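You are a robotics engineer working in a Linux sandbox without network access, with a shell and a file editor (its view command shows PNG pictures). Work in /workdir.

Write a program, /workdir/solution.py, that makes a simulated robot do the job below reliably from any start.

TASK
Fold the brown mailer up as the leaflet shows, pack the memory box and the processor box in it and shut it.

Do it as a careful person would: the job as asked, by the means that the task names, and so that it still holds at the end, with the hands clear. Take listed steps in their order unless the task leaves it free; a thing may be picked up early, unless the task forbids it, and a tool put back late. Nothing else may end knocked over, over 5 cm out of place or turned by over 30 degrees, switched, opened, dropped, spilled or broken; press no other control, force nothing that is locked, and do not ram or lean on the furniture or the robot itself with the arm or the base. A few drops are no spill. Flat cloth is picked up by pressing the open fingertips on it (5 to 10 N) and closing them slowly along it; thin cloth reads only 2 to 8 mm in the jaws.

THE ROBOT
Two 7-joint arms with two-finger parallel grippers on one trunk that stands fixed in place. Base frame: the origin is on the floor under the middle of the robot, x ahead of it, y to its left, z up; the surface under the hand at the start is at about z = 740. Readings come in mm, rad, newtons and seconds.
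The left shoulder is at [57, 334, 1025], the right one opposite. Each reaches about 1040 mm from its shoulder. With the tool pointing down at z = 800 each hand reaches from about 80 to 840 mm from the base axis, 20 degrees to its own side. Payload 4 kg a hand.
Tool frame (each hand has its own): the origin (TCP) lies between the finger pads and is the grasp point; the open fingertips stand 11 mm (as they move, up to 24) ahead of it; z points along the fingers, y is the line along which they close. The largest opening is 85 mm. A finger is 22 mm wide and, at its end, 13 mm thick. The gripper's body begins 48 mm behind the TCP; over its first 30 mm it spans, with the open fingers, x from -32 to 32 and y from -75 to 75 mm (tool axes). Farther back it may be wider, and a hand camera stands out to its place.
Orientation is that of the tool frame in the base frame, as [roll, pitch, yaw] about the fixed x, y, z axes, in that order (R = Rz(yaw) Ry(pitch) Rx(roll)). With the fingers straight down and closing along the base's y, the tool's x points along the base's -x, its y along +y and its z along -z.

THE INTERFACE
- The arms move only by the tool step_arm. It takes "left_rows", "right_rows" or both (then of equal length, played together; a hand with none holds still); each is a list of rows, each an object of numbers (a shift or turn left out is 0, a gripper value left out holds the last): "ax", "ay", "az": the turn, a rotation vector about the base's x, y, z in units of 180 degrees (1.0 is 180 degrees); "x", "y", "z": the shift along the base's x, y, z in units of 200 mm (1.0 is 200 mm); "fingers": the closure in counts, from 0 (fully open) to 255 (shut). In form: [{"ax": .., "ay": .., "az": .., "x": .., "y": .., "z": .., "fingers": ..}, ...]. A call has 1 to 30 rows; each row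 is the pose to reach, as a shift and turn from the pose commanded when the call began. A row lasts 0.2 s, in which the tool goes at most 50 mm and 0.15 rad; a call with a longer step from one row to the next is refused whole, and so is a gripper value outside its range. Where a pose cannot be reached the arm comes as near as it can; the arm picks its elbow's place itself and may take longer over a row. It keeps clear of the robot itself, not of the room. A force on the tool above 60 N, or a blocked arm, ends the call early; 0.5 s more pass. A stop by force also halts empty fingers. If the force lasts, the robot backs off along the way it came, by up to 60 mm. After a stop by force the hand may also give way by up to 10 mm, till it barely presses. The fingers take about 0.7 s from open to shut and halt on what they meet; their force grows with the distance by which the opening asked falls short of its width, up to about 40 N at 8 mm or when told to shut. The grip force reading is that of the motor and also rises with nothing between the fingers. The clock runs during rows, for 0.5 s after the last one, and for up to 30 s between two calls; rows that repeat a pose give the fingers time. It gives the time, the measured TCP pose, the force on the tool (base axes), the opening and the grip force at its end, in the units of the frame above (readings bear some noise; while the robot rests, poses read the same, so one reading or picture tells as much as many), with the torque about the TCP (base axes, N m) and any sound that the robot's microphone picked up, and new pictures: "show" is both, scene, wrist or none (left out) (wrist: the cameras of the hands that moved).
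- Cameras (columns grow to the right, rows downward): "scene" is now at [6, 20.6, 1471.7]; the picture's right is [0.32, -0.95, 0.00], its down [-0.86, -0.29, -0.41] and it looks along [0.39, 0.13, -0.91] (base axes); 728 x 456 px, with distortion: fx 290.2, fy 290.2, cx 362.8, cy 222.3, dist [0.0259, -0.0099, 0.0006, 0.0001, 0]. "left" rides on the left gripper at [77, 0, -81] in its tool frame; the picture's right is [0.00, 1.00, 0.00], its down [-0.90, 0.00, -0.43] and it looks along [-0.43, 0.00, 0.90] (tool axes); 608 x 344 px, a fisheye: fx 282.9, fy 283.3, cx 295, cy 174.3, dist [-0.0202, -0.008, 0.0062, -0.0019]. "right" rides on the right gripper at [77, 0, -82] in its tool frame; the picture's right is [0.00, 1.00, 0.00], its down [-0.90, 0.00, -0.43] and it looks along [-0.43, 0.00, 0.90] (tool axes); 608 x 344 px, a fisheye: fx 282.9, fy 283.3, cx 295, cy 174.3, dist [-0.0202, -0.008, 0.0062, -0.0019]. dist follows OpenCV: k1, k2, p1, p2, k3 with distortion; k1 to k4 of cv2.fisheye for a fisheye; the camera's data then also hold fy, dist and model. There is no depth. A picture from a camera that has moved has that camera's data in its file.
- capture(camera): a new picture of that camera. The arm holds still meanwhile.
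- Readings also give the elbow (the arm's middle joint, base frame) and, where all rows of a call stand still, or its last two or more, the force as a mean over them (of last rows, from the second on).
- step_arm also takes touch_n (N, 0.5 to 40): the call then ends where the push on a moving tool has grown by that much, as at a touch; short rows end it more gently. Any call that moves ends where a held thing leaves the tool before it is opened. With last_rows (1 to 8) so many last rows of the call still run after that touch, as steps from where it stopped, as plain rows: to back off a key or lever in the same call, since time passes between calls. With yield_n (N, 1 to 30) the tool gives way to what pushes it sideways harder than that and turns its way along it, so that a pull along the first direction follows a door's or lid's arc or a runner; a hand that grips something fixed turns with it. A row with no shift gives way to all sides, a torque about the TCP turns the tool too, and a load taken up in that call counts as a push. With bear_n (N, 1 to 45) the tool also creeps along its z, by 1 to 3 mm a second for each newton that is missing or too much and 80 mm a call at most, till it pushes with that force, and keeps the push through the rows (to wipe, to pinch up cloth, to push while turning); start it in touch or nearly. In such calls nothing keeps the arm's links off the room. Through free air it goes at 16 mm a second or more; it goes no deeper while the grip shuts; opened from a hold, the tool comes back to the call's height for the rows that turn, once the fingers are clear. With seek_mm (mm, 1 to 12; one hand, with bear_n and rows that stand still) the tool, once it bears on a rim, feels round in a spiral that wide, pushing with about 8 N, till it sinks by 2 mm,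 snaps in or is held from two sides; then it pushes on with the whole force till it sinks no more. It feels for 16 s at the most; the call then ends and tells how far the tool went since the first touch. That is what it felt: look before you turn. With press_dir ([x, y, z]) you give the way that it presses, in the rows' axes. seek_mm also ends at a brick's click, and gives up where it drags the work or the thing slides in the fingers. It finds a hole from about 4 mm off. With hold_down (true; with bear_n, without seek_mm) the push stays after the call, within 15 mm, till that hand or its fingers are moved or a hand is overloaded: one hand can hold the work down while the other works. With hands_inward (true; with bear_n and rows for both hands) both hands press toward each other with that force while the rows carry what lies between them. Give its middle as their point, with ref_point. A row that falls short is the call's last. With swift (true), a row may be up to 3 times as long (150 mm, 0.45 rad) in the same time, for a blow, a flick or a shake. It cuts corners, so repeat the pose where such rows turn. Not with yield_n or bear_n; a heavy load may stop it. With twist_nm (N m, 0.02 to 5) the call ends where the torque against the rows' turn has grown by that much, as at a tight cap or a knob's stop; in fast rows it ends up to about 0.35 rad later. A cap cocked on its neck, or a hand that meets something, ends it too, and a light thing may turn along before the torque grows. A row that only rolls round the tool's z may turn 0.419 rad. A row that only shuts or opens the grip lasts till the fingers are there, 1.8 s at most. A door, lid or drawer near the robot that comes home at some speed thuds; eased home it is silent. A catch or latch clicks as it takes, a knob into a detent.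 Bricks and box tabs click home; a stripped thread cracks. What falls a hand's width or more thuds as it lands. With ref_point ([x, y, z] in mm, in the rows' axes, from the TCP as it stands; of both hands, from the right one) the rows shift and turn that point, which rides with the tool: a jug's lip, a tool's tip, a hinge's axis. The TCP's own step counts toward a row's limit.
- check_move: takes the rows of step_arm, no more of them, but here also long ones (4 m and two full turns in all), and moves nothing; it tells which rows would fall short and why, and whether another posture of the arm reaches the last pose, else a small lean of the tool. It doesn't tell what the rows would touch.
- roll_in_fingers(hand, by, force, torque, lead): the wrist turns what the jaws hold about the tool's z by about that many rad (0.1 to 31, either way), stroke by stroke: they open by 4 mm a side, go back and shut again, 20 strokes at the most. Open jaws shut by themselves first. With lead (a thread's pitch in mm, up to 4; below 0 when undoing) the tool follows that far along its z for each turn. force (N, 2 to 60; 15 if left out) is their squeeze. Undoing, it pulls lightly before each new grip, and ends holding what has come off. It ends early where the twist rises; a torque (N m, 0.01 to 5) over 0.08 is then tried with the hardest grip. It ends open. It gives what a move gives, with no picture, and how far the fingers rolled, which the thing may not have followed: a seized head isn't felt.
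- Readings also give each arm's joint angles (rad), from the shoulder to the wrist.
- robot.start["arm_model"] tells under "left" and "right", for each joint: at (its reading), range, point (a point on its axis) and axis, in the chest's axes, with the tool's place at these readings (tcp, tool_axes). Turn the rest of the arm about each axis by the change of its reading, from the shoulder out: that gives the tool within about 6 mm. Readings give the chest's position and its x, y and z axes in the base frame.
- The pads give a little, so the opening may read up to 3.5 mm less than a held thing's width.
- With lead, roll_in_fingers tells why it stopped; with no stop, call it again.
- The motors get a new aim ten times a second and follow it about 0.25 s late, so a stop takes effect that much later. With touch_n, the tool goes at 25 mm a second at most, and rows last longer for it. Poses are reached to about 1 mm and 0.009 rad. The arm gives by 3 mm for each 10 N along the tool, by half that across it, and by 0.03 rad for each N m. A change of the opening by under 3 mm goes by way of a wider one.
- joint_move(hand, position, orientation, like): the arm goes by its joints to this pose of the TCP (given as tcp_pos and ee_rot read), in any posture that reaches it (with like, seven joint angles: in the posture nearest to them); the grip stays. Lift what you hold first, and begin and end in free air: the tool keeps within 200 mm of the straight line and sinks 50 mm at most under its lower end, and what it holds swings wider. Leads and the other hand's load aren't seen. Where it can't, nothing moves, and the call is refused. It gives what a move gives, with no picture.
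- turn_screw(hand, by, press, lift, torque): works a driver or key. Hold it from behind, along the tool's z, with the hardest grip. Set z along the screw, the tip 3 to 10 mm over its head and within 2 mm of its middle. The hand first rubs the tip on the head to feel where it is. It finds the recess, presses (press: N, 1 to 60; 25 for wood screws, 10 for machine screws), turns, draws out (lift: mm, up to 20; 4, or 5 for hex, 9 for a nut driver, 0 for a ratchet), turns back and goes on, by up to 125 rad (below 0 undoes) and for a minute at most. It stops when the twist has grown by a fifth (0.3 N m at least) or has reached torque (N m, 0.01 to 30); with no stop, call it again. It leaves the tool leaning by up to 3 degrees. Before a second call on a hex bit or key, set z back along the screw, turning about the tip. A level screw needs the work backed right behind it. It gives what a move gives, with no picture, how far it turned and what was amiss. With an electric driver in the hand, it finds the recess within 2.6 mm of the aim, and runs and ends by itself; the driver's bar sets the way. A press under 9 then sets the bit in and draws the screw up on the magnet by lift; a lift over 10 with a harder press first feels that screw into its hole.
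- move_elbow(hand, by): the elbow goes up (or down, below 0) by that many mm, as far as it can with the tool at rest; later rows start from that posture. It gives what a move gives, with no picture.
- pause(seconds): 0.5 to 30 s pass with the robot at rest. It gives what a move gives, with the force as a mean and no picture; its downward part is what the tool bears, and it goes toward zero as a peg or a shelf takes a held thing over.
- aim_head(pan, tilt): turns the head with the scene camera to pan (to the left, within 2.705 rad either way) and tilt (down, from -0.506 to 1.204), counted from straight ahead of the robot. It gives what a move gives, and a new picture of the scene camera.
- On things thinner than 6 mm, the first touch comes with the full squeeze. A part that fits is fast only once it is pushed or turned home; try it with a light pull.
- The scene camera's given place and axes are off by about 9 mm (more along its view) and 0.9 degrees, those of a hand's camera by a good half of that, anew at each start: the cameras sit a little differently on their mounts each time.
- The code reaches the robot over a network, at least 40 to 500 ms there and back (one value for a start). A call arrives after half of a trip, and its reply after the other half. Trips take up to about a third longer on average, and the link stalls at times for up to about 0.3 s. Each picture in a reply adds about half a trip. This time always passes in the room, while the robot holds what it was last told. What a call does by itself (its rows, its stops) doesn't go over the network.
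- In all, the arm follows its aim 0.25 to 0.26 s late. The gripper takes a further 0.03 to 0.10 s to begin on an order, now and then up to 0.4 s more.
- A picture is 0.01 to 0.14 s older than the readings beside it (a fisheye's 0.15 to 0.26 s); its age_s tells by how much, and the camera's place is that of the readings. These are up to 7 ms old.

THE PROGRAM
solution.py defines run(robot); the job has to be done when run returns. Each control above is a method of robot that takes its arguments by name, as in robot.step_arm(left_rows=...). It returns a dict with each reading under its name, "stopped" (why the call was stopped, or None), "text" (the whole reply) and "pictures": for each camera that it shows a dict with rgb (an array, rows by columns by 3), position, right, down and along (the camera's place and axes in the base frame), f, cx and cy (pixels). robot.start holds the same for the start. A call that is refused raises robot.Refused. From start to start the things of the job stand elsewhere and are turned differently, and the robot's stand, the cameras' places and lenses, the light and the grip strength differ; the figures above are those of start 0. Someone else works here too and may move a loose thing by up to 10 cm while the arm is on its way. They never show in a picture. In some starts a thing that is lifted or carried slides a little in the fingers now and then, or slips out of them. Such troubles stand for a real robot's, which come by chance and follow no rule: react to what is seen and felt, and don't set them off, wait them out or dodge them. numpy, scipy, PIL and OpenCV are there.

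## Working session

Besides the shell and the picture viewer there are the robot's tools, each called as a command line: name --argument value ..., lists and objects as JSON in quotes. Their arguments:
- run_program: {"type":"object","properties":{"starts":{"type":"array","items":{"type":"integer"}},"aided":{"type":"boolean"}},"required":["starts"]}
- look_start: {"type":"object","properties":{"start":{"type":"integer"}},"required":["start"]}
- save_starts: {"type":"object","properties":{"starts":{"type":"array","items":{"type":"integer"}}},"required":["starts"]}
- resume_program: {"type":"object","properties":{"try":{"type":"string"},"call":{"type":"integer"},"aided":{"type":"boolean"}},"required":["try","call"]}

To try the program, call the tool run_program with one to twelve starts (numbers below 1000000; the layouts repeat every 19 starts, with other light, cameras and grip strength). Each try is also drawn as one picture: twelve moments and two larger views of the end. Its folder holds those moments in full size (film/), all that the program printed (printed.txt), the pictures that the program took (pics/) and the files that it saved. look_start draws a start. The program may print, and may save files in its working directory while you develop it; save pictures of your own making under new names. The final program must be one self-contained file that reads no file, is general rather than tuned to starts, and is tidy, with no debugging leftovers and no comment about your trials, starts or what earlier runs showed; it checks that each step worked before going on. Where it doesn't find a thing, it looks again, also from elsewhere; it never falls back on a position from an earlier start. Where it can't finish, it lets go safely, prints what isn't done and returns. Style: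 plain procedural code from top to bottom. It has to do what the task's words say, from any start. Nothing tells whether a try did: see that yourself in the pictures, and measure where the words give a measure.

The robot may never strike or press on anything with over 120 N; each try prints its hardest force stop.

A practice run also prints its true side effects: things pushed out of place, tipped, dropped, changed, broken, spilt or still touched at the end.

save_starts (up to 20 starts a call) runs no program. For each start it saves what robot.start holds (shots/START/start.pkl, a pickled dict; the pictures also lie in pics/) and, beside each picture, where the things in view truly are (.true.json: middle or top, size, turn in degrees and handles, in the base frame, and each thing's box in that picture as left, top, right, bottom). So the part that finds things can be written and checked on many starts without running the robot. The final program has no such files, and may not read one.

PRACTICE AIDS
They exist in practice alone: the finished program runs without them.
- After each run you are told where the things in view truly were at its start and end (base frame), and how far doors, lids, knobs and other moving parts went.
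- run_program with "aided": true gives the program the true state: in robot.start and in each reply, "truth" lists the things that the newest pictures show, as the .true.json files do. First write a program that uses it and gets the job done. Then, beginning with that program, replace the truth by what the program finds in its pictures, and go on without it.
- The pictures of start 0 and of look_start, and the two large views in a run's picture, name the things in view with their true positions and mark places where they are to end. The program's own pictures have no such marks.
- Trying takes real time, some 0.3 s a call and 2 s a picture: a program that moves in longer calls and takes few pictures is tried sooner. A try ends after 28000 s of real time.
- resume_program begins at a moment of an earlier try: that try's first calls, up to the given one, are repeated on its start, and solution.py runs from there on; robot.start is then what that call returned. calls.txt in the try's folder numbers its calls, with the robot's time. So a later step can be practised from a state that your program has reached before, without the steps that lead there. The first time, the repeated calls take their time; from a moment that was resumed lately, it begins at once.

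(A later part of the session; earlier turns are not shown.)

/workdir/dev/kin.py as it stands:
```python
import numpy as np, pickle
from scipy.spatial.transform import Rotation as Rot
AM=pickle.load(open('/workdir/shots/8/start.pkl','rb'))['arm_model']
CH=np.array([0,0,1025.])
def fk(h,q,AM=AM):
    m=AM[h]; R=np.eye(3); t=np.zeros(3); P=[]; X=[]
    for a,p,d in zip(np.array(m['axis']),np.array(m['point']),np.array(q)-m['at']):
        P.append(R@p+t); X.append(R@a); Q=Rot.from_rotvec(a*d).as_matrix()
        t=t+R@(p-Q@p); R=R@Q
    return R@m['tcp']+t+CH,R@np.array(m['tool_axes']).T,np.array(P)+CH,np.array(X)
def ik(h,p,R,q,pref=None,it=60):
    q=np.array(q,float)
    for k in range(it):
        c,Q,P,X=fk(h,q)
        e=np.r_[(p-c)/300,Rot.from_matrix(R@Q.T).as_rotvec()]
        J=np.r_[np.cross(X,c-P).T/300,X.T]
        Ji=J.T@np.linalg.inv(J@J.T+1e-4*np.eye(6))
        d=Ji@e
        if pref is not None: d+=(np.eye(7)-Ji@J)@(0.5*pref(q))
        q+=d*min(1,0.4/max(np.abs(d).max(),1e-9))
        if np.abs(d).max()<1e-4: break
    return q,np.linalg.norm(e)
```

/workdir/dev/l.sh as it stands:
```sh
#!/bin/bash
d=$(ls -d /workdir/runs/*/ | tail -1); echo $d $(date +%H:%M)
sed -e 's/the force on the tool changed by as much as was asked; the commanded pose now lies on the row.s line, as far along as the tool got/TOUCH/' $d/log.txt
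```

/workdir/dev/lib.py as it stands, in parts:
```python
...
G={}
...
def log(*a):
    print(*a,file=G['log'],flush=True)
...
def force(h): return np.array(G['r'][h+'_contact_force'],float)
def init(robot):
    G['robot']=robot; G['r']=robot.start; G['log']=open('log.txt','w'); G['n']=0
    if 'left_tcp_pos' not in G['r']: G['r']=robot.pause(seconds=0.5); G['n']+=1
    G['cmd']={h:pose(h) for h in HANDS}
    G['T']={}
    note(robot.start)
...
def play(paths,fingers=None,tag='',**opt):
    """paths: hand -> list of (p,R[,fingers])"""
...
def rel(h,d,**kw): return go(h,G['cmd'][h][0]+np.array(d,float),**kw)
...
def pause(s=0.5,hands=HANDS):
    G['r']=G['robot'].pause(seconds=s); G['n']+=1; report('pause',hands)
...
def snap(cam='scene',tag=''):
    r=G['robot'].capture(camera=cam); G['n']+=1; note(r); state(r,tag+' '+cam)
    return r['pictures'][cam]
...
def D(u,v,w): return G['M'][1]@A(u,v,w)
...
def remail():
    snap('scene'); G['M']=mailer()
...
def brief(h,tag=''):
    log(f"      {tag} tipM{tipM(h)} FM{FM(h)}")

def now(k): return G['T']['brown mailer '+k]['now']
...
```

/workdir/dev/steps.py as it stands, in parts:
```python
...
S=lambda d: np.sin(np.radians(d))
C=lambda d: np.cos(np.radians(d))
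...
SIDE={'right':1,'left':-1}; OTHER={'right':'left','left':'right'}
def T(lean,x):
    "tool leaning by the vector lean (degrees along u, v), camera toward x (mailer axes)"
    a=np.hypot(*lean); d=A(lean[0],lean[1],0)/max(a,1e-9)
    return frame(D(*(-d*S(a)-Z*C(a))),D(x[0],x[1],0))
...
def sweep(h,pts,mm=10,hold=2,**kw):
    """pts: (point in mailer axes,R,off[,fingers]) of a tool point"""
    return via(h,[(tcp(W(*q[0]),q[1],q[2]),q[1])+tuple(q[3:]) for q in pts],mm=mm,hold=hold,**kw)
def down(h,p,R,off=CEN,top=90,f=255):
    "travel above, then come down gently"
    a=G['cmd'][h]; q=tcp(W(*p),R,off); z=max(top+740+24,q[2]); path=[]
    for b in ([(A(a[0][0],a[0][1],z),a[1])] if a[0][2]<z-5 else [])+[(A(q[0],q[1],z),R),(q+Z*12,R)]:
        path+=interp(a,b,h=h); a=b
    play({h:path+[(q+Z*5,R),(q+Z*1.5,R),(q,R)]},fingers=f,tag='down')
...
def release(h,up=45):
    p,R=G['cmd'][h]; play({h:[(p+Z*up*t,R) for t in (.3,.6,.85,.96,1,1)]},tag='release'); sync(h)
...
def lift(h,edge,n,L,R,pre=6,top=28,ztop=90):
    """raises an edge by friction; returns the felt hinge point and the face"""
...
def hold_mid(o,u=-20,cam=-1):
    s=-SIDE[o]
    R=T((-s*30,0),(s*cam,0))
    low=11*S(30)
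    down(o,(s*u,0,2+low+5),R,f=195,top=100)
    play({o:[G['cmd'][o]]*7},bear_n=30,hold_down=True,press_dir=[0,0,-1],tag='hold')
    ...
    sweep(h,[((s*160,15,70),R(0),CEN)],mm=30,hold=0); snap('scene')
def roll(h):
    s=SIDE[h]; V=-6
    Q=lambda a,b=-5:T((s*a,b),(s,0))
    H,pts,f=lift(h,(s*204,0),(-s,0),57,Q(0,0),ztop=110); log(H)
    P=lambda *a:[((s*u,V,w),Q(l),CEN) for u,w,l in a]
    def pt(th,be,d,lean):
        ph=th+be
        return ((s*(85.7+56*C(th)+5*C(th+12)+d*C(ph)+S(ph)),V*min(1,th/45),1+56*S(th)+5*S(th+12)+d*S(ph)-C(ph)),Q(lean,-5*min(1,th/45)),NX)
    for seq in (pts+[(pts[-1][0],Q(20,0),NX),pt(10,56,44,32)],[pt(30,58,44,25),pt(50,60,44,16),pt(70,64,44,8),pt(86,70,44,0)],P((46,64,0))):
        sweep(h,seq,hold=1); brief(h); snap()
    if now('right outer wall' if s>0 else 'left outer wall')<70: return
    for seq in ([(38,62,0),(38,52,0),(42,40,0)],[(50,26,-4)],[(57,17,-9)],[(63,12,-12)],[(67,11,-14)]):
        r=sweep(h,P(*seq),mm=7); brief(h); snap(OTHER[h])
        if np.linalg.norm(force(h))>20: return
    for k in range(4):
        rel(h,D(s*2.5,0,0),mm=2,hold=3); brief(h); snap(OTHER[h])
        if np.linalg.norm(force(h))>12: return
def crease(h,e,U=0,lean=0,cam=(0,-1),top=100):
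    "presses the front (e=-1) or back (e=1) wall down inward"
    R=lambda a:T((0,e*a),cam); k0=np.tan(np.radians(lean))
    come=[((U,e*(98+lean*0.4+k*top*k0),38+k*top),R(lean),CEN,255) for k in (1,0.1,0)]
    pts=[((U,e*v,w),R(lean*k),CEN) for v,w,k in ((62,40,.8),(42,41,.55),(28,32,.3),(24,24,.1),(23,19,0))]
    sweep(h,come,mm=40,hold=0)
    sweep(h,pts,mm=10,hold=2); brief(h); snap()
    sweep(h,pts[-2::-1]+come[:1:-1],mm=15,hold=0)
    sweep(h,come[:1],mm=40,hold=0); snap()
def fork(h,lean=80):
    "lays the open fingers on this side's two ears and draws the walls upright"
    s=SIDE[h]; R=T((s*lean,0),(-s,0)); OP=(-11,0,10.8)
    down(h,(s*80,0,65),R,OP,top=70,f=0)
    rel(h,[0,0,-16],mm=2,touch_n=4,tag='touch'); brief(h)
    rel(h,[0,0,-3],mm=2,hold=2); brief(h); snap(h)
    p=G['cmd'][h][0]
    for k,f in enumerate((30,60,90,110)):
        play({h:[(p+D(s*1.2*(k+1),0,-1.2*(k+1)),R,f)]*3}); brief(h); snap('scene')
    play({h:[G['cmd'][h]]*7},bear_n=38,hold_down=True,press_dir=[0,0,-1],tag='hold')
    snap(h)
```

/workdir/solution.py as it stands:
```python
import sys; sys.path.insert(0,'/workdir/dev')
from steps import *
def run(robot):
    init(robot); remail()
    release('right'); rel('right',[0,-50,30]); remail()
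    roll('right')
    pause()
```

View /workdir/tmp/a.png

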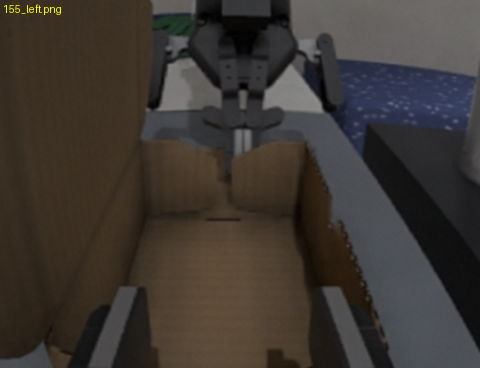

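```bash
cd /workdir && python3 - <<'E'
s=open('dev/steps.py').read()
a=s.index('def roll(h):'); b=s.index('def crease(')
s=s[:a]+'''def prelift(h):
    s=SIDE[h]; R=T((0,0),(-s,0))
    H,pts,f=lift(h,(s*204,0),(-s,0),57,R,ztop=110); log(H)
    sweep(h,pts+[((s*162,0,42),R,f)],hold=1); brief(h); snap(h)
    sweep(h,[((s*190,0,46),R,f),((s*214,0,44),R,f)],mm=15,hold=0); snap(h)
def roll(h):
    s=SIDE[h]; V=-6
    Q=lambda a,b=-5:T((s*a,b),(-s,0))
    P=lambda *a:[((s*u,V,w),Q(l),CEN) for u,w,l in a]
    def pt(a,r=78):
        k=np.clip((a-20)/50,0,1)
        return ((s*(85.7+r*C(a)),V*k,1+r*S(a)),Q(40*np.clip((105-a)/70,0,1),-5*k),PX)
    sweep(h,[((s*214,0,24),Q(40,0),PX),((s*212,0,18.5),Q(40,0),PX)],hold=1); brief(h); snap()
    for seq in ([pt(13)],[pt(a) for a in (20,30,40,50)],[pt(a) for a in (60,70,80,90)],[pt(100),pt(111)],P((46,64,0))):
        sweep(h,seq,hold=1); brief(h); snap()
    snap(OTHER[h])
    if now('right outer wall' if s>0 else 'left outer wall')<70: return
    for seq in ([(38,62,0),(38,52,0),(42,40,0)],[(50,26,-4)],[(57,17,-9)],[(63,12,-12)],[(67,11,-14)]):
        r=sweep(h,P(*seq),mm=7); brief(h); snap(OTHER[h])
        if np.linalg.norm(force(h))>20: return
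    for k in range(4):
        rel(h,D(s*2.5,0,0),mm=2,hold=3); brief(h); snap(OTHER[h])
        if np.linalg.norm(force(h))>12: return
'''+s[b:]
open('dev/steps.py','w').write(s)
E
sed -i 's/    roll(.right.)/    prelift("right"); roll("right")/' solution.py
cat > dev/s.sh <<'E'
#!/bin/bash
# s.sh [regex of parts to drop]
bash /workdir/dev/l.sh | grep -E "SEEN|tipM|lick|ound|stopped|Error|reach|runs/" | sed -E -e "s/ (${1:-zzz})=-?[0-9]+//g" -e 's/\.0([,)]|\])/\1/g' | awk '/tipM/{printf "%s",$0; next}{print}' | sed -e 's/SEEN *[a-z]*://' -e 's/  */ /g'
E
```

```text
(no output)
```

resume_program --try "040_start10" --call 116 --aided true

```text
start 10: the program ran to its end; ended at 283 s after 28 calls; force stops 0; side effects: mailer left front ear is still touched; mailer left back ear is still touched; picture: runs/042_start10/film.png
truly, at the start (base frame, mm): brown mailer middle [455.0, -89.0, 741.0], turned 176.0 degrees; memory box middle [321.0, 141.0, 748.0], turned -135.0 degrees; brown mailer inside top [454.0, -93.0, 742.0], turned 176.0 degrees; processor box middle [457.0, 129.0, 748.0], turned -18.0 degrees; key switch middle [439.0, 274.0, 756.0], turned -90.0 degrees; key switch middle [439.0, 316.0, 756.0], turned -90.0 degrees; small knob middle [483.0, 402.0, 748.0], turned -90.0 degrees; key switch middle [395.0, 274.0, 756.0], turned -90.0 degrees; key switch middle [395.0, 316.0, 756.0], turned -90.0 degrees; rubber stamp middle [635.0, 115.0, 779.0], turned -100.0 degrees; leaflet middle [737.0, 460.0, 873.0], turned -90.0 degrees; switch holder middle [373.0, 295.0, 747.0], turned -90.0 degrees; small knob middle [483.0, 460.0, 748.0], turned -90.0 degrees; brown mailer lid middle [444.0, -245.0, 741.0], turned to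 -0.0 degrees (shut 90.0, open 0.0); key switch middle [351.0, 274.0, 756.0], turned -90.0 degrees; key switch middle [351.0, 316.0, 756.0], turned -90.0 degrees
truly, at the end (base frame, mm): brown mailer middle [325.0, -161.0, 741.0], turned -91.0 degrees; memory box middle [321.0, 141.0, 748.0], turned -135.0 degrees; brown mailer inside top [329.0, -162.0, 742.0], turned -91.0 degrees; processor box middle [457.0, 129.0, 748.0], turned -18.0 degrees; brown mailer left front ear middle [299.0, -75.0, 766.0], turned to 82.5 degrees (shut 90.0, open 0.0); brown mailer left back ear middle [355.0, -75.0, 766.0], turned to 80.9 degrees (shut 90.0, open 0.0); brown mailer left lid wing middle [373.0, -64.0, 848.0], turned to 1.0 degrees (shut 90.0, open 0.0); brown mailer left outer wall middle [327.0, -47.0, 741.0], turned to 0.1 degrees (shut 90.0, open 0.0); brown mailer lid middle [372.0, -162.0, 847.0], turned to 0.7 degrees (shut 90.0, open 0.0); brown mailer right front ear middle [295.0, -251.0, 767.0], turned to 73.2 degrees (shut 90.0, open 0.0); brown mailer right lid wing middle [370.0, -260.0, 848.0], turned to 0.2 degrees (shut 90.0, open 0.0); brown mailer left wall top middle [328.0, -17.0, 741.0], turned to 1.1 degrees (shut 90.0, open 0.0); brown mailer right back ear middle [352.0, -251.0, 767.0], turned to 74.4 degrees (shut 90.0, open 0.0); brown mailer front wall middle [275.0, -160.0, 769.0], turned to 92.1 degrees (shut 90.0, open 0.0); brown mailer back wall middle [375.0, -162.0, 769.0], turned to 92.1 degrees (shut 90.0, open 0.0); brown mailer left inner wall middle [329.0, 12.0, 742.0], turned to 0.0 degrees (shut 90.0, open 0.0)
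truly, parts that move: brown mailer lid turns from 90 (shut) to 0 (open) degrees: -0 at the start, -0 to 0.7 on the way, 0.7 at the end; brown mailer right wall top turns from 90 (shut) to 0 (open) degrees: 2.4 at the start, -0.1 to 12.6 on the way, -0.1 at the end; brown mailer right outer wall turns from 90 (shut) to 0 (open) degrees: -0.2 at the start, -0.2 to 0.4 on the way, 0.1 at the end; brown mailer right inner wall turns from 90 (shut) to 0 (open) degrees: -0 at the start, -0 to 86.5 on the way, 43.2 at the end; brown mailer left front ear turns from 90 (shut) to 0 (open) degrees: 82 at the start, 81.9 to 82.5 on the way, 82.5 at the end; brown mailer left back ear turns from 90 (shut) to 0 (open) degrees: 79.5 at the start, 79.5 to 80.9 on the way, 80.9 at the end; brown mailer right front ear turns from 90 (shut) to 0 (open) degrees: 73.3 at the start, 73.2 to 73.3 on the way, 73.2 at the end; brown mailer right back ear turns from 90 (shut) to 0 (open) degrees: 74.4 at the start, 74.4 to 74.4 on the way, 74.4 at the end
```

```bash
cd /workdir && bash dev/s.sh 'L[a-z]+|Rwg|Tk'; bash dev/l.sh | tail -1; python3 dev/m.py -c 4 -s 1.3 -crop 150,20,450,250 '*left*'
```

```text
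/workdir/runs/042_start10/ 11:28
[1] ([325, -161, 741], -91, 0) F=92 Rfe=73 Rbe=74 Row=-0 Rwt=2 Riw=-0
[4] ([325, -162, 741], -91, 0) F=92 B=92 Row=-0 Rwt=1 Riw=-0
[7] 259.5 table R p[ 321.5 -383.7 764. ] e[ 0.6 -0.8 0. ] a[ 0.4 0.1 -0.6] F[-0.4 0.4 0.3] g0.0 stopped in row 4 (right hand): TOUCH
 tipM[213.6 -0.1 0.4] FM[ 5.4 -0.3 0. ] tipM[213.6 -0. 0.1] FM[9. 0.1 1.8] tipM[207.5 -0.2 24.6] FM[9.6 1.3 3.6] tipM[172.7 -0.4 41.7] FM[ 1.1 -0.9 -0.9][12] ([325, -161, 741], -91, 0) F=92 Rfe=73 Rbe=74 Row=0 Rwt=13 Riw=61
[14] ([325, -161, 741], -91, 0) F=92 B=92 Row=0 Rwt=0 Riw=28
 tipM[220.2 -0.8 12.8] FM[0.2 0.7 0.2][16] ([325, -161, 741], -91, 0) F=92 B=92 Rfe=73 Row=0 Rwt=0 Riw=28
 tipM[171.2 -0.3 10.3] FM[-0.2 -0.7 -0.9][18] ([325, -161, 741], -91, 0) F=92 B=92 Rfe=73 Rbe=74 Row=0 Rwt=5 Riw=42
 tipM[146.2 -4.1 54.7] FM[ 1. -0.2 1.2][20] ([325, -161, 741], -91, 0) F=92 Rfe=73 Rbe=74 Row=0 Rwt=10 Riw=86
 tipM[96.1 -3.8 77.8] FM[ 0.3 -0.1 -0.6][22] ([325, -161, 741], -91, 0) F=92 Rfe=73 Rbe=74 Row=0 Rwt=-0 Riw=43
 tipM[68.2 -5.3 74.8] FM[-1.2 -0.7 -0.7][24] ([325, -161, 741], -91, 0) F=92 B=92 Rfe=73 Rbe=74 Row=0
 tipM[44.6 -6.5 63.1] FM[-1.2 0.9 0.2][26] ([325, -161, 741], -91, 0) F=92 B=92 Rfe=73 Rbe=74 Row=0
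[27] ([325, -161, 741], -91, 0) F=92 B=92 Rfe=73 Rbe=74 Row=0
[28] 283.3 pause L p[322.5 -67.2 804.7] e[-0.9 -1.1 -0.1] a[-0.   0.1 -0. ] F[-0.6  0.4 38.3] g47.6 R p[ 315.6 -206.9  827.1] e[-0.2  0.1 -0.1] a[ 0.6 -0.2 -0.5] F[-0.7 -0.1 -0.3] g0.0 
['156_left.png', '184_left.png'] (780, 299)
```

View /workdir/tmp/a.png

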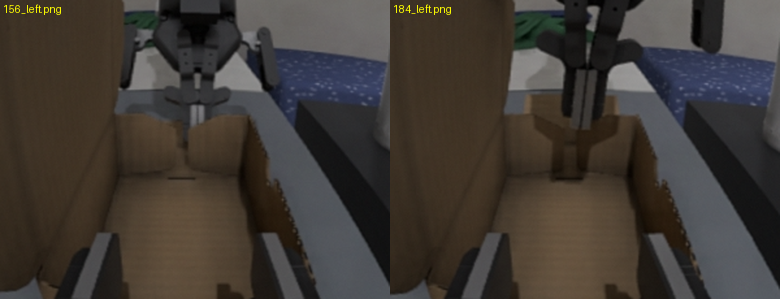

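```bash
cd /workdir && python3 - <<'E'
s=open('dev/steps.py').read()
a=s.index('def fork(')
s=s[:a]+'''def fork(h,lean=80,N=35):
    "lays the open fingers on this side's two ears"
    s=SIDE[h]; R=T((s*lean,0),(-s,0)); OP=(-11,0,10.8)
    down(h,(s*80,0,63),R,OP,top=70,f=0)
    play({h:[G['cmd'][h]]*7},bear_n=N,hold_down=True,press_dir=[0,0,-1],tag='hold'); brief(h)
    snap(h)
def draw(h,N=35):
    "draws the walls upright"
    s=SIDE[h]; p,R=G['cmd'][h]
    play({h:[(p+D(s*0.6*k,0,0),R,14*k) for k in list(range(1,9))+[8]*6]},bear_n=N,hold_down=True,press_dir=[0,0,-1],tag='draw'); brief(h)
    snap(h)
'''
s=s.replace('''else 'left outer wall')<70: return
    for seq in ([(38,62,0)''','''else 'left outer wall')<70: return
    draw(OTHER[h])
    for seq in ([(38,62,0)''')
open('dev/steps.py','w').write(s)
E
cat > solution.py <<'E'
import sys; sys.path.insert(0,'/workdir/dev')
from steps import *
def run(robot):
    init(robot); remail()
    fork('left')
    release('right'); rel('right',[0,-50,30]); remail()
    prelift('right'); roll('right')
    pause()
E
```

```text
(no output)
```

resume_program --try "039_start10" --call 101 --aided true

```text
start 10: the program ran to its end; ended at 306 s after 50 calls; force stops 0; side effects: mailer left front ear is still touched; mailer right inner is still touched; picture: runs/043_start10/film.png
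truly, at the start (base frame, mm): brown mailer middle [455.0, -89.0, 741.0], turned 176.0 degrees; memory box middle [321.0, 141.0, 748.0], turned -135.0 degrees; brown mailer inside top [454.0, -93.0, 742.0], turned 176.0 degrees; processor box middle [457.0, 129.0, 748.0], turned -18.0 degrees; key switch middle [439.0, 274.0, 756.0], turned -90.0 degrees; key switch middle [439.0, 316.0, 756.0], turned -90.0 degrees; small knob middle [483.0, 402.0, 748.0], turned -90.0 degrees; key switch middle [395.0, 274.0, 756.0], turned -90.0 degrees; key switch middle [395.0, 316.0, 756.0], turned -90.0 degrees; rubber stamp middle [635.0, 115.0, 779.0], turned -100.0 degrees; leaflet middle [737.0, 460.0, 873.0], turned -90.0 degrees; switch holder middle [373.0, 295.0, 747.0], turned -90.0 degrees; small knob middle [483.0, 460.0, 748.0], turned -90.0 degrees; brown mailer lid middle [444.0, -245.0, 741.0], turned to -0.0 degrees (shut 90.0, open 0.0); key switch middle [351.0, 274.0, 756.0], turned -90.0 degrees; key switch middle [351.0, 316.0, 756.0], turned -90.0 degrees
truly, at the end (base frame, mm): brown mailer middle [325.0, -168.0, 742.0], turned -92.0 degrees; memory box middle [321.0, 141.0, 748.0], turned -135.0 degrees; brown mailer inside top [329.0, -168.0, 743.0], turned -92.0 degrees; processor box middle [457.0, 129.0, 748.0], turned -18.0 degrees; brown mailer right inner wall middle [322.0, -249.0, 774.0], turned to 125.5 degrees (shut 90.0, open 0.0); brown mailer right outer wall middle [322.0, -253.0, 771.0], turned to 90.5 degrees (shut 90.0, open 0.0); brown mailer right front ear middle [291.0, -250.0, 771.0], turned to 89.9 degrees (shut 90.0, open 0.0); brown mailer right wall top middle [322.0, -251.0, 800.0], turned to 54.0 degrees (shut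 90.0, open 0.0); brown mailer right back ear middle [355.0, -252.0, 772.0], turned to 90.0 degrees (shut 90.0, open 0.0); brown mailer left front ear middle [294.0, -72.0, 768.0], turned to 59.7 degrees (shut 90.0, open 0.0); brown mailer left back ear middle [362.0, -79.0, 770.0], turned to 73.3 degrees (shut 90.0, open 0.0); brown mailer left outer wall middle [328.0, -54.0, 741.0], turned to 0.7 degrees (shut 90.0, open 0.0); brown mailer left wall top middle [329.0, -24.0, 741.0], turned to 1.1 degrees (shut 90.0, open 0.0); brown mailer front wall middle [272.0, -166.0, 770.0], turned to 86.6 degrees (shut 90.0, open 0.0); brown mailer left lid wing middle [396.0, -71.0, 846.0], turned to 1.0 degrees (shut 90.0, open 0.0); brown mailer back wall middle [380.0, -169.0, 770.0], turned to 81.0 degrees (shut 90.0, open 0.0)
truly, parts that move: brown mailer lid turns from 90 (shut) to 0 (open) degrees: -0 at the start, -1.2 to 0.7 on the way, -1.2 at the end; brown mailer right wall top turns from 90 (shut) to 0 (open) degrees: 2.4 at the start, 0.5 to 54 on the way, 54 at the end; brown mailer right outer wall turns from 90 (shut) to 0 (open) degrees: -0.2 at the start, -1.4 to 90.5 on the way, 90.5 at the end; brown mailer right inner wall turns from 90 (shut) to 0 (open) degrees: -0 at the start, -0 to 133.4 on the way, 125.5 at the end; brown mailer right front ear turns from 90 (shut) to 0 (open) degrees: 73.3 at the start, 73.1 to 90.2 on the way, 89.9 at the end; brown mailer right back ear turns from 90 (shut) to 0 (open) degrees: 74.4 at the start, 74.4 to 90 on the way, 90 at the end; brown mailer left inner wall turns from 90 (shut) to 0 (open) degrees: 0 at the start, 0 to 0 on the way, 0 at the end; brown mailer left wall top turns from 90 (shut) to 0 (open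) degrees: 1.2 at the start, 1.1 to 1.2 on the way, 1.1 at the end
```

```bash
cd /workdir && bash dev/s.sh 'L[owi][a-z]+|Rwg|Tk'; bash dev/l.sh | tail -1; python3 dev/m.py -c 4 -s 1.3 -crop 150,20,450,250 '*left*'
```

```text
/workdir/runs/043_start10/ 11:33
[1] ([325, -161, 741], -91, 0) Lfe=74 Lbe=73 Rfe=73 Rbe=74 Row=-0 Rwt=2 Riw=-0
 tipM[-66.4 -4.3 63.2] FM[-2.7 -0.2 34.9][4] ([325, -161, 741], -91, 0) F=80 Lfe=62 Lbe=73 Rfe=73 Rbe=74 Row=-0 Rwt=2 Riw=-0
[7] ([325, -162, 741], -91, 0) F=82 B=73 Lfe=61 Lbe=72 Rfe=73 Rbe=74 Row=-0 Rwt=1 Riw=-0
[10] 249.9 table R p[ 320.6 -382.7 763.9] e[-0.1 0.1 0. ] a[ 0.5 0.2 -0.8] F[-0.7 0.3 1.3] g0.0 stopped in row 4 (right hand): TOUCH
 tipM[214.2 -0.8 0.9] FM[ 8.6 -0.7 0.4] tipM[207.9 -1.3 26.2] FM[9.4 0.1 4.1] tipM[173.4 1.2 41.8] FM[ 0.2 -0.2 -0.7][14] ([324, -162, 741], -92, 0) F=92 Lfe=45 Lbe=52 Rfe=73 Rbe=74 Row=-1 Rwt=13 Riw=63
[16] ([324, -162, 741], -92, 0) F=92 B=92 Lfe=45 Lbe=52 Row=-1 Rwt=0 Riw=29
 tipM[219.2 0.5 12.6] FM[ 0.2 0.4 -0.4][18] ([324, -162, 741], -92, 0) F=92 B=92 Lfe=45 Lbe=52 Rbe=74 Row=-1 Rwt=0 Riw=29
 tipM[170.6 -1.1 10.6] FM[ 0.5 -0.9 0.8][20] ([324, -162, 742], -92, 1) F=92 B=92 Lfe=45 Lbe=52 Rfe=73 Rbe=74 Row=0 Rwt=5 Riw=41
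 tipM[144.2 -2.6 54.1] FM[ 2. -0.1 -0.1][22] ([324, -162, 744], -92, 2) F=86 Lfe=52 Lbe=60 Rfe=76 Rbe=76 Row=25 Rwt=13 Riw=62
 tipM[94.9 -6. 78.6] FM[0.6 0.2 1.8][24] ([324, -163, 742], -92, 1) F=92 Lfe=48 Lbe=57 Rfe=89 Rbe=87 Row=69 Rwt=10 Riw=61
 tipM[67.6 -4.6 74. ] FM[-0.4 0.5 0.5][26] ([324, -163, 742], -92, 1) Lfe=48 Lbe=57 Rfe=90 Rbe=89 Row=90 Rwt=10 Riw=62
 tipM[44.7 -7.3 64.7] FM[ 0.6 -0.5 0.6][28] ([324, -163, 742], -92, 1) F=92 Lfe=48 Lbe=56 Rfe=90 Rbe=90 Row=90 Rwt=13 Riw=76
[29] ([324, -163, 742], -92, 1) F=92 Lfe=48 Lbe=56 Rfe=90 Rbe=90 Row=90 Rwt=13 Riw=76
[30] 288.7 draw L p[319.5 -67. 806. ] e[0. 0. 0.] a[0. 0. 0.] F[ 1. -1.5 4.8] g47.2 stopped in row 9 (left hand): the held thing left the tool; the commanded pose is now the measured one
 tipM[-71.2 -7.5 62.5] FM[1.5 1. 4.8][31] ([325, -163, 741], -91, 0) F=88 Lfe=72 Lbe=73 Rfe=90 Rbe=90 Row=90 Rwt=10 Riw=79
 tipM[42.6 -5.4 41.1] FM[ 0.4 -0.2 1.7][33] ([325, -163, 741], -91, 0) F=86 B=81 Lfe=72 Lbe=73 Rfe=89 Rbe=89 Row=89 Rwt=10 Riw=114
 tipM[47.8 -6.9 27.1] FM[-0.4 0.3 -0.6][35] ([325, -164, 741], -92, 0) F=86 B=81 Lfe=72 Lbe=73 Rfe=90 Rbe=89 Row=90 Rwt=9 Riw=133
 tipM[57.6 -5.9 15.8] FM[-1.8 0.2 0.7][37] ([325, -164, 741], -92, 0) F=86 B=81 Lfe=71 Lbe=73 Rfe=90 Rbe=90 Row=90 Rwt=29 Riw=132
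 tipM[63.2 -5.3 11.1] FM[-0.2 -0.3 0.9][39] ([325, -164, 741], -92, 0) F=86 B=81 Lfe=71 Lbe=73 Rfe=90 Rbe=90 Row=90 Rwt=39 Riw=129
 tipM[66.4 -6.4 11.1] FM[-0.8 -0.1 -0.5][41] ([324, -165, 742], -92, 0) F=86 B=81 Lfe=71 Lbe=73 Rfe=90 Rbe=90 Row=90 Rwt=44 Riw=128
 tipM[68.4 -6.5 10.2] FM[-1.7 0.6 -0.3][43] ([324, -165, 741], -92, 0) F=86 B=81 Lfe=70 Lbe=73 Rfe=90 Rbe=90 Row=90 Rwt=47 Riw=128
 tipM[71.2 -6.5 10.2] FM[-2.5 -0.2 0.1][45] ([324, -165, 742], -92, 0) F=87 B=81 Lfe=70 Lbe=73 Rfe=90 Rbe=90 Row=90 Rwt=51 Riw=127
 tipM[73. -6.7 9.2] FM[-3.9 -1.2 -0.1][47] ([324, -165, 741], -92, 0) F=87 B=81 Lfe=69 Lbe=73 Rfe=90 Rbe=90 Row=90 Rwt=53 Riw=126
 tipM[75.4 -5.8 10.4] FM[-3.6 -0.8 -0.6][49] ([325, -168, 742], -92, 1) F=87 B=81 Lfe=60 Lbe=73 Rfe=90 Rbe=90 Row=90 Rwt=54 Riw=126
[50] 306.1 pause L p[319.  -68.  806.4] e[-0.5 -1.   0.4] a[-0.  -0.3 -0.1] F[-0.2 -2.3  5. ] g47.4 R p[ 315.9 -232.   773.7] e[ 0.5  0.8 -0.5] a[ 0.7 -0.2 -0.4] F[-0.8  4.6  1.2] g0.0 
['142_left.png', '168_left.png', '171_left.png', '173_left.png', '175_left.png', '177_left.png', '179_left.png', '181_left.png', '183_left.png', '185_left.png', '187_left.png', '190_left.png'] (1560, 897)
```

View /workdir/tmp/a.png

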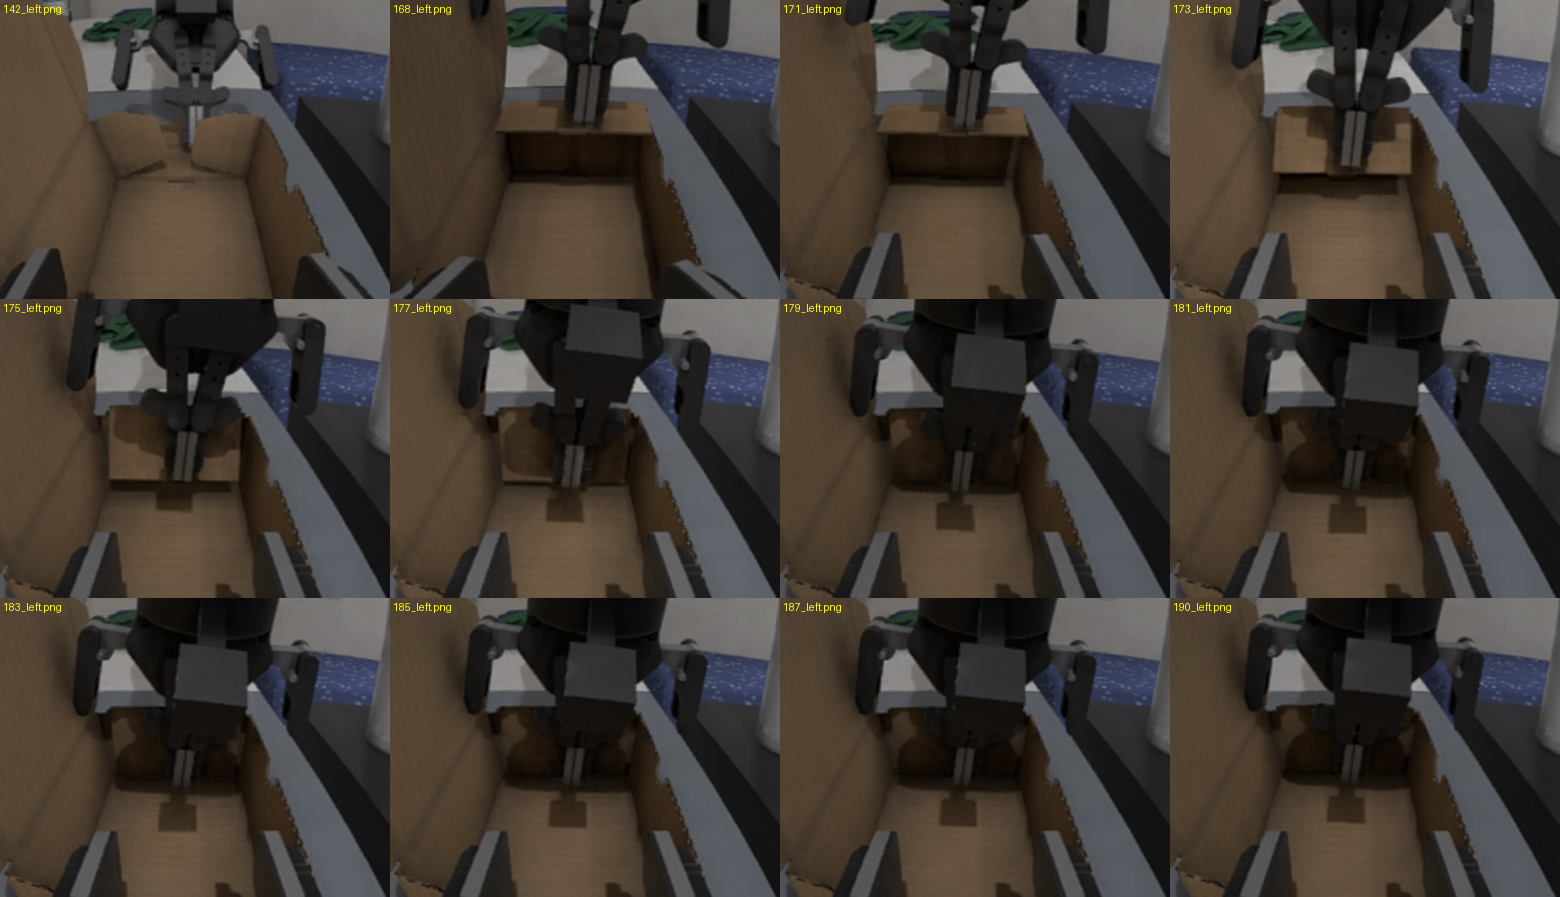

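```bash
cd /workdir && python3 - <<'E'
s=open('dev/steps.py').read()
a=s.index('def roll(h):'); b=s.index('def crease(')
s=s[:a]+'''def arc(h,a,r=78,V=-6):
    s=SIDE[h]; k=np.clip((a-20)/50,0,1)
    return ((s*(85.7+r*C(a)),V*k,1+r*S(a)),T((s*40*np.clip((105-a)/70,0,1),-5*k),(-s,0)),PX)
def scoop(h,back=True):
    s=SIDE[h]; R=T((s*40,0),(-s,0))
    sweep(h,[((s*214,0,24),R,PX),((s*212,0,18.5),R,PX)],hold=1)
    sweep(h,[arc(h,a) for a in (13,20,30,40,50)],hold=1); brief(h); snap()
    sweep(h,[arc(h,a) for a in (60,70,80,90,100,111)],hold=1); brief(h); snap()
    if back: sweep(h,[arc(h,a) for a in (95,80,65)]+[arc(h,42,105)],mm=20,hold=0); snap()
def roll(h):
    s=SIDE[h]; V=-6
    P=lambda *a:[((s*u,V,w),T((s*l,-5),(-s,0)),CEN) for u,w,l in a]
    for seq in (P((46,64,0)),P((38,62,0),(38,52,0),(42,40,0)),P((50,26,-4),(57,19,-9)),P((63,18,-12))):
        r=sweep(h,seq,mm=7); brief(h); snap(OTHER[h])
'''+s[b:]
a=s.index('def fork(')
s=s[:a]+'''def fork(h,lean=80,N=38):
    "lays the open fingers on this side's two ears and draws the walls upright"
    s=SIDE[h]; R=T((s*lean,0),(-s,0)); OP=(-11,0,10.8)
    down(h,(s*80,0,65),R,OP,top=70,f=0)
    rel(h,[0,0,-16],mm=2,touch_n=4,tag='touch'); brief(h)
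    p=G['cmd'][h][0]-Z*3
    play({h:[(p,R)]*2+[(p+D(s*0.2*k,0,-0.5*k),R,10*k) for k in list(range(1,11))+[10]*2]}); brief(h)
    play({h:[G['cmd'][h]]*7},bear_n=N,hold_down=True,press_dir=[0,0,-1],tag='hold')
    snap(h)
'''
open('dev/steps.py','w').write(s)
E
cat > solution.py <<'E'
import sys; sys.path.insert(0,'/workdir/dev')
from steps import *
def run(robot):
    init(robot); remail()
    release('right'); rel('right',[0,-60,50]); remail()
    hold_mid('left',30); remail()
    prelift('right'); scoop('right')
    release('left',90); remail()
    fork('left'); remail()
    h='right'
    sweep(h,[arc(h,a) for a in (60,70,80,90,100,111)],hold=1); brief(h); snap()
    roll(h)
    pause()
E
```

```text
(no output)
```

resume_program --try "039_start10" --call 101 --aided true

```text
start 10: the program crashed; ended at 285 s after 28 calls; force stops 0; side effects: none; picture: runs/044_start10/film.png
truly, at the start (base frame, mm): brown mailer middle [455.0, -89.0, 741.0], turned 176.0 degrees; memory box middle [321.0, 141.0, 748.0], turned -135.0 degrees; brown mailer inside top [454.0, -93.0, 742.0], turned 176.0 degrees; processor box middle [457.0, 129.0, 748.0], turned -18.0 degrees; key switch middle [439.0, 274.0, 756.0], turned -90.0 degrees; key switch middle [439.0, 316.0, 756.0], turned -90.0 degrees; small knob middle [483.0, 402.0, 748.0], turned -90.0 degrees; key switch middle [395.0, 274.0, 756.0], turned -90.0 degrees; key switch middle [395.0, 316.0, 756.0], turned -90.0 degrees; rubber stamp middle [635.0, 115.0, 779.0], turned -100.0 degrees; leaflet middle [737.0, 460.0, 873.0], turned -90.0 degrees; switch holder middle [373.0, 295.0, 747.0], turned -90.0 degrees; small knob middle [483.0, 460.0, 748.0], turned -90.0 degrees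; brown mailer lid middle [444.0, -245.0, 741.0], turned to -0.0 degrees (shut 90.0, open 0.0); key switch middle [351.0, 274.0, 756.0], turned -90.0 degrees; key switch middle [351.0, 316.0, 756.0], turned -90.0 degrees
truly, at the end (base frame, mm): brown mailer middle [326.0, -162.0, 741.0], turned -91.0 degrees; memory box middle [321.0, 141.0, 748.0], turned -135.0 degrees; brown mailer inside top [330.0, -162.0, 742.0], turned -91.0 degrees; processor box middle [457.0, 129.0, 748.0], turned -18.0 degrees; brown mailer right inner wall middle [323.0, -299.0, 811.0], turned to 25.2 degrees (shut 90.0, open 0.0); brown mailer left front ear middle [290.0, -72.0, 772.0], turned to 73.8 degrees (shut 90.0, open 0.0); brown mailer left back ear middle [369.0, -72.0, 773.0], turned to 68.0 degrees (shut 90.0, open 0.0); brown mailer right wall top middle [324.0, -289.0, 783.0], turned to 1.4 degrees (shut 90.0, open 0.0); brown mailer left lid wing middle [416.0, -66.0, 841.0], turned to 1.0 degrees (shut 90.0, open 0.0); brown mailer left outer wall middle [329.0, -48.0, 741.0], turned to 0.0 degrees (shut 90.0, open 0.0); brown mailer right outer wall middle [324.0, -268.0, 761.0], turned to 45.6 degrees (shut 90.0, open 0.0); brown mailer left wall top middle [329.0, -18.0, 741.0], turned to 1.1 degrees (shut 90.0, open 0.0); brown mailer right front ear middle [286.0, -251.0, 772.0], turned to 73.3 degrees (shut 90.0, open 0.0); brown mailer right back ear middle [365.0, -253.0, 773.0], turned to 74.4 degrees (shut 90.0, open 0.0); brown mailer front wall middle [267.0, -161.0, 767.0], turned to 73.2 degrees (shut 90.0, open 0.0); brown mailer left inner wall middle [330.0, 12.0, 742.0], turned to 0.0 degrees (shut 90.0, open 0.0)
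truly, parts that move: brown mailer lid turns from 90 (shut) to 0 (open) degrees: -0 at the start, -0 to 0.7 on the way, 0.7 at the end; brown mailer right wall top turns from 90 (shut) to 0 (open) degrees: 2.4 at the start, 0.5 to 12.5 on the way, 1.4 at the end; brown mailer right outer wall turns from 90 (shut) to 0 (open) degrees: -0.2 at the start, -0.2 to 95.2 on the way, 45.6 at the end; brown mailer right inner wall turns from 90 (shut) to 0 (open) degrees: -0 at the start, -0 to 53.8 on the way, 25.2 at the end; brown mailer right front ear turns from 90 (shut) to 0 (open) degrees: 73.3 at the start, 73.3 to 107.4 on the way, 73.3 at the end; brown mailer right back ear turns from 90 (shut) to 0 (open) degrees: 74.4 at the start, 74.4 to 104.1 on the way, 74.4 at the end; brown mailer left inner wall turns from 90 (shut) to 0 (open) degrees: 0 at the start, 0 to 0 on the way, 0 at the end; brown mailer left wall top turns from 90 (shut) to 0 (open) degrees: 1.2 at the start, 1.1 to 1.2 on the way, 1.1 at the end
Traceback (most recent call last):
  File "solution.py", line 9, in run
    fork('left'); remail()
    ~~~~^^^^^^^^
  File "/workdir/dev/steps.py", line 128, in fork
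    down(h,(s*80,0,65),R,OP,top=70,f=0)
    ~~~~^^^^^^^^^^^^^^^^^^^^^^^^^^^^^^^
  File "/workdir/dev/steps.py", line 22, in down
    play({h:path+[(q+Z*5,R),(q+Z*1.5,R),(q,R)]},fingers=f,tag='down')
    ~~~~^^^^^^^^^^^^^^^^^^^^^^^^^^^^^^^^^^^^^^^^^^^^^^^^^^^^^^^^^^^^^
  File "/workdir/dev/lib.py", line 95, in play
    if not G.get('lax'): raise RuntimeError('reach: '+extra(r))
                         ^^^^^^^^^^^^^^^^^^^^^^^^^^^^^^^^^^^^^^
RuntimeError: reach: left hand out of reach, approached as far as the arm can: row 3 (row 3: joint 6, 7 at its end (1 is at the shoulder); short by 5.0 mm and 0.105 rad)
```

```bash
cd /workdir && bash dev/s.sh 'L[owi][a-z]+|Rwg|Tk'; bash dev/l.sh | tail -1; tail -1 runs/044*/calls.txt
```

```text
/workdir/runs/044_start10/ 11:38
[1] ([325, -161, 741], -91, 0) Lfe=74 Lbe=73 Rfe=73 Rbe=74 Row=-0 Rwt=2 Riw=-0
[4] ([325, -162, 741], -91, 0) Lfe=74 Lbe=73 Rfe=73 Rbe=74 Row=-0 Rwt=1 Riw=-0
[8] ([326, -162, 741], -91, 0) F=75 B=71 Lfe=74 Lbe=73 Rfe=73 Rbe=74 Row=0 Rwt=1 Riw=-0
[11] 256.2 table R p[ 323.8 -382.3 764.3] e[ 0.5 -0. 0. ] a[ 0.2 0.2 -0.7] F[ 0.5 0.7 -0.5] g0.0 stopped in row 4 (right hand): TOUCH
 tipM[214.8 1.3 1.4] FM[10.3 0.7 0.6] tipM[209.2 1.2 24.9] FM[ 8. -0.2 3.4] tipM[173.9 0.6 41.7] FM[ 0.4 -1. 0.4][15] ([326, -163, 741], -91, 0) F=75 B=70 Lfe=74 Lbe=73 Rfe=73 Rbe=74 Row=8 Rwt=12 Riw=54
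[17] ([326, -163, 741], -91, 0) F=75 B=70 Lfe=74 Lbe=73 Rfe=73 Rbe=74 Row=0 Rwt=0 Riw=24
 tipM[144.8 -3.5 54.1] FM[-0.2 -0.5 0.2][20] ([326, -163, 741], -91, 0) F=75 B=70 Lfe=74 Lbe=73 Rfe=73 Rbe=74 Row=41 Rwt=6 Riw=35
 tipM[69.1 -5.4 75.2] FM[1.4 0.3 1. ][22] ([326, -163, 741], -91, 0) F=73 B=69 Lfe=74 Lbe=73 Rfe=107 Rbe=104 Row=95 Rwt=10 Riw=45
[24] ([326, -163, 741], -91, 0) F=73 B=69 Lfe=74 Lbe=73 Rfe=73 Rbe=74 Row=46 Rwt=1 Riw=25
[25] 277.0 release L p[ 322.4 -180. 793.4] e[0. 0. 0.] a[0. 0. 0.] F[-0.4 0.1 1.9] g20.2 stopped in row 3 (left hand): the held thing left the tool; the commanded pose is now the measured one
[26] ([326, -162, 741], -91, 0) F=73 B=69 Lfe=74 Lbe=73 Rfe=73 Rbe=74 Row=46 Rwt=1 Riw=25
[28] 284.8 down L p[327.3 -75.5 831.1] e[-0.2 -2.2 13.4] a[1.6 5.5 1.3] F[-0.5 0.1 -0.2] g85.4 left hand out of reach, approached as far as the arm can: row 3 (row 3: joint 6, 7 at its end (1 is at the shoulder); short by 5.0 mm and 0.105 rad)
[28] 284.8 down L p[327.3 -75.5 831.1] e[-0.2 -2.2 13.4] a[1.6 5.5 1.3] F[-0.5  0.1 -0.2] g85.4 left hand out of reach, approached as far as the arm can: row 3 (row 3: joint 6, 7 at its end (1 is at the shoulder); short by 5.0 mm and 0.105 rad)
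129 284.8 s step_arm
```

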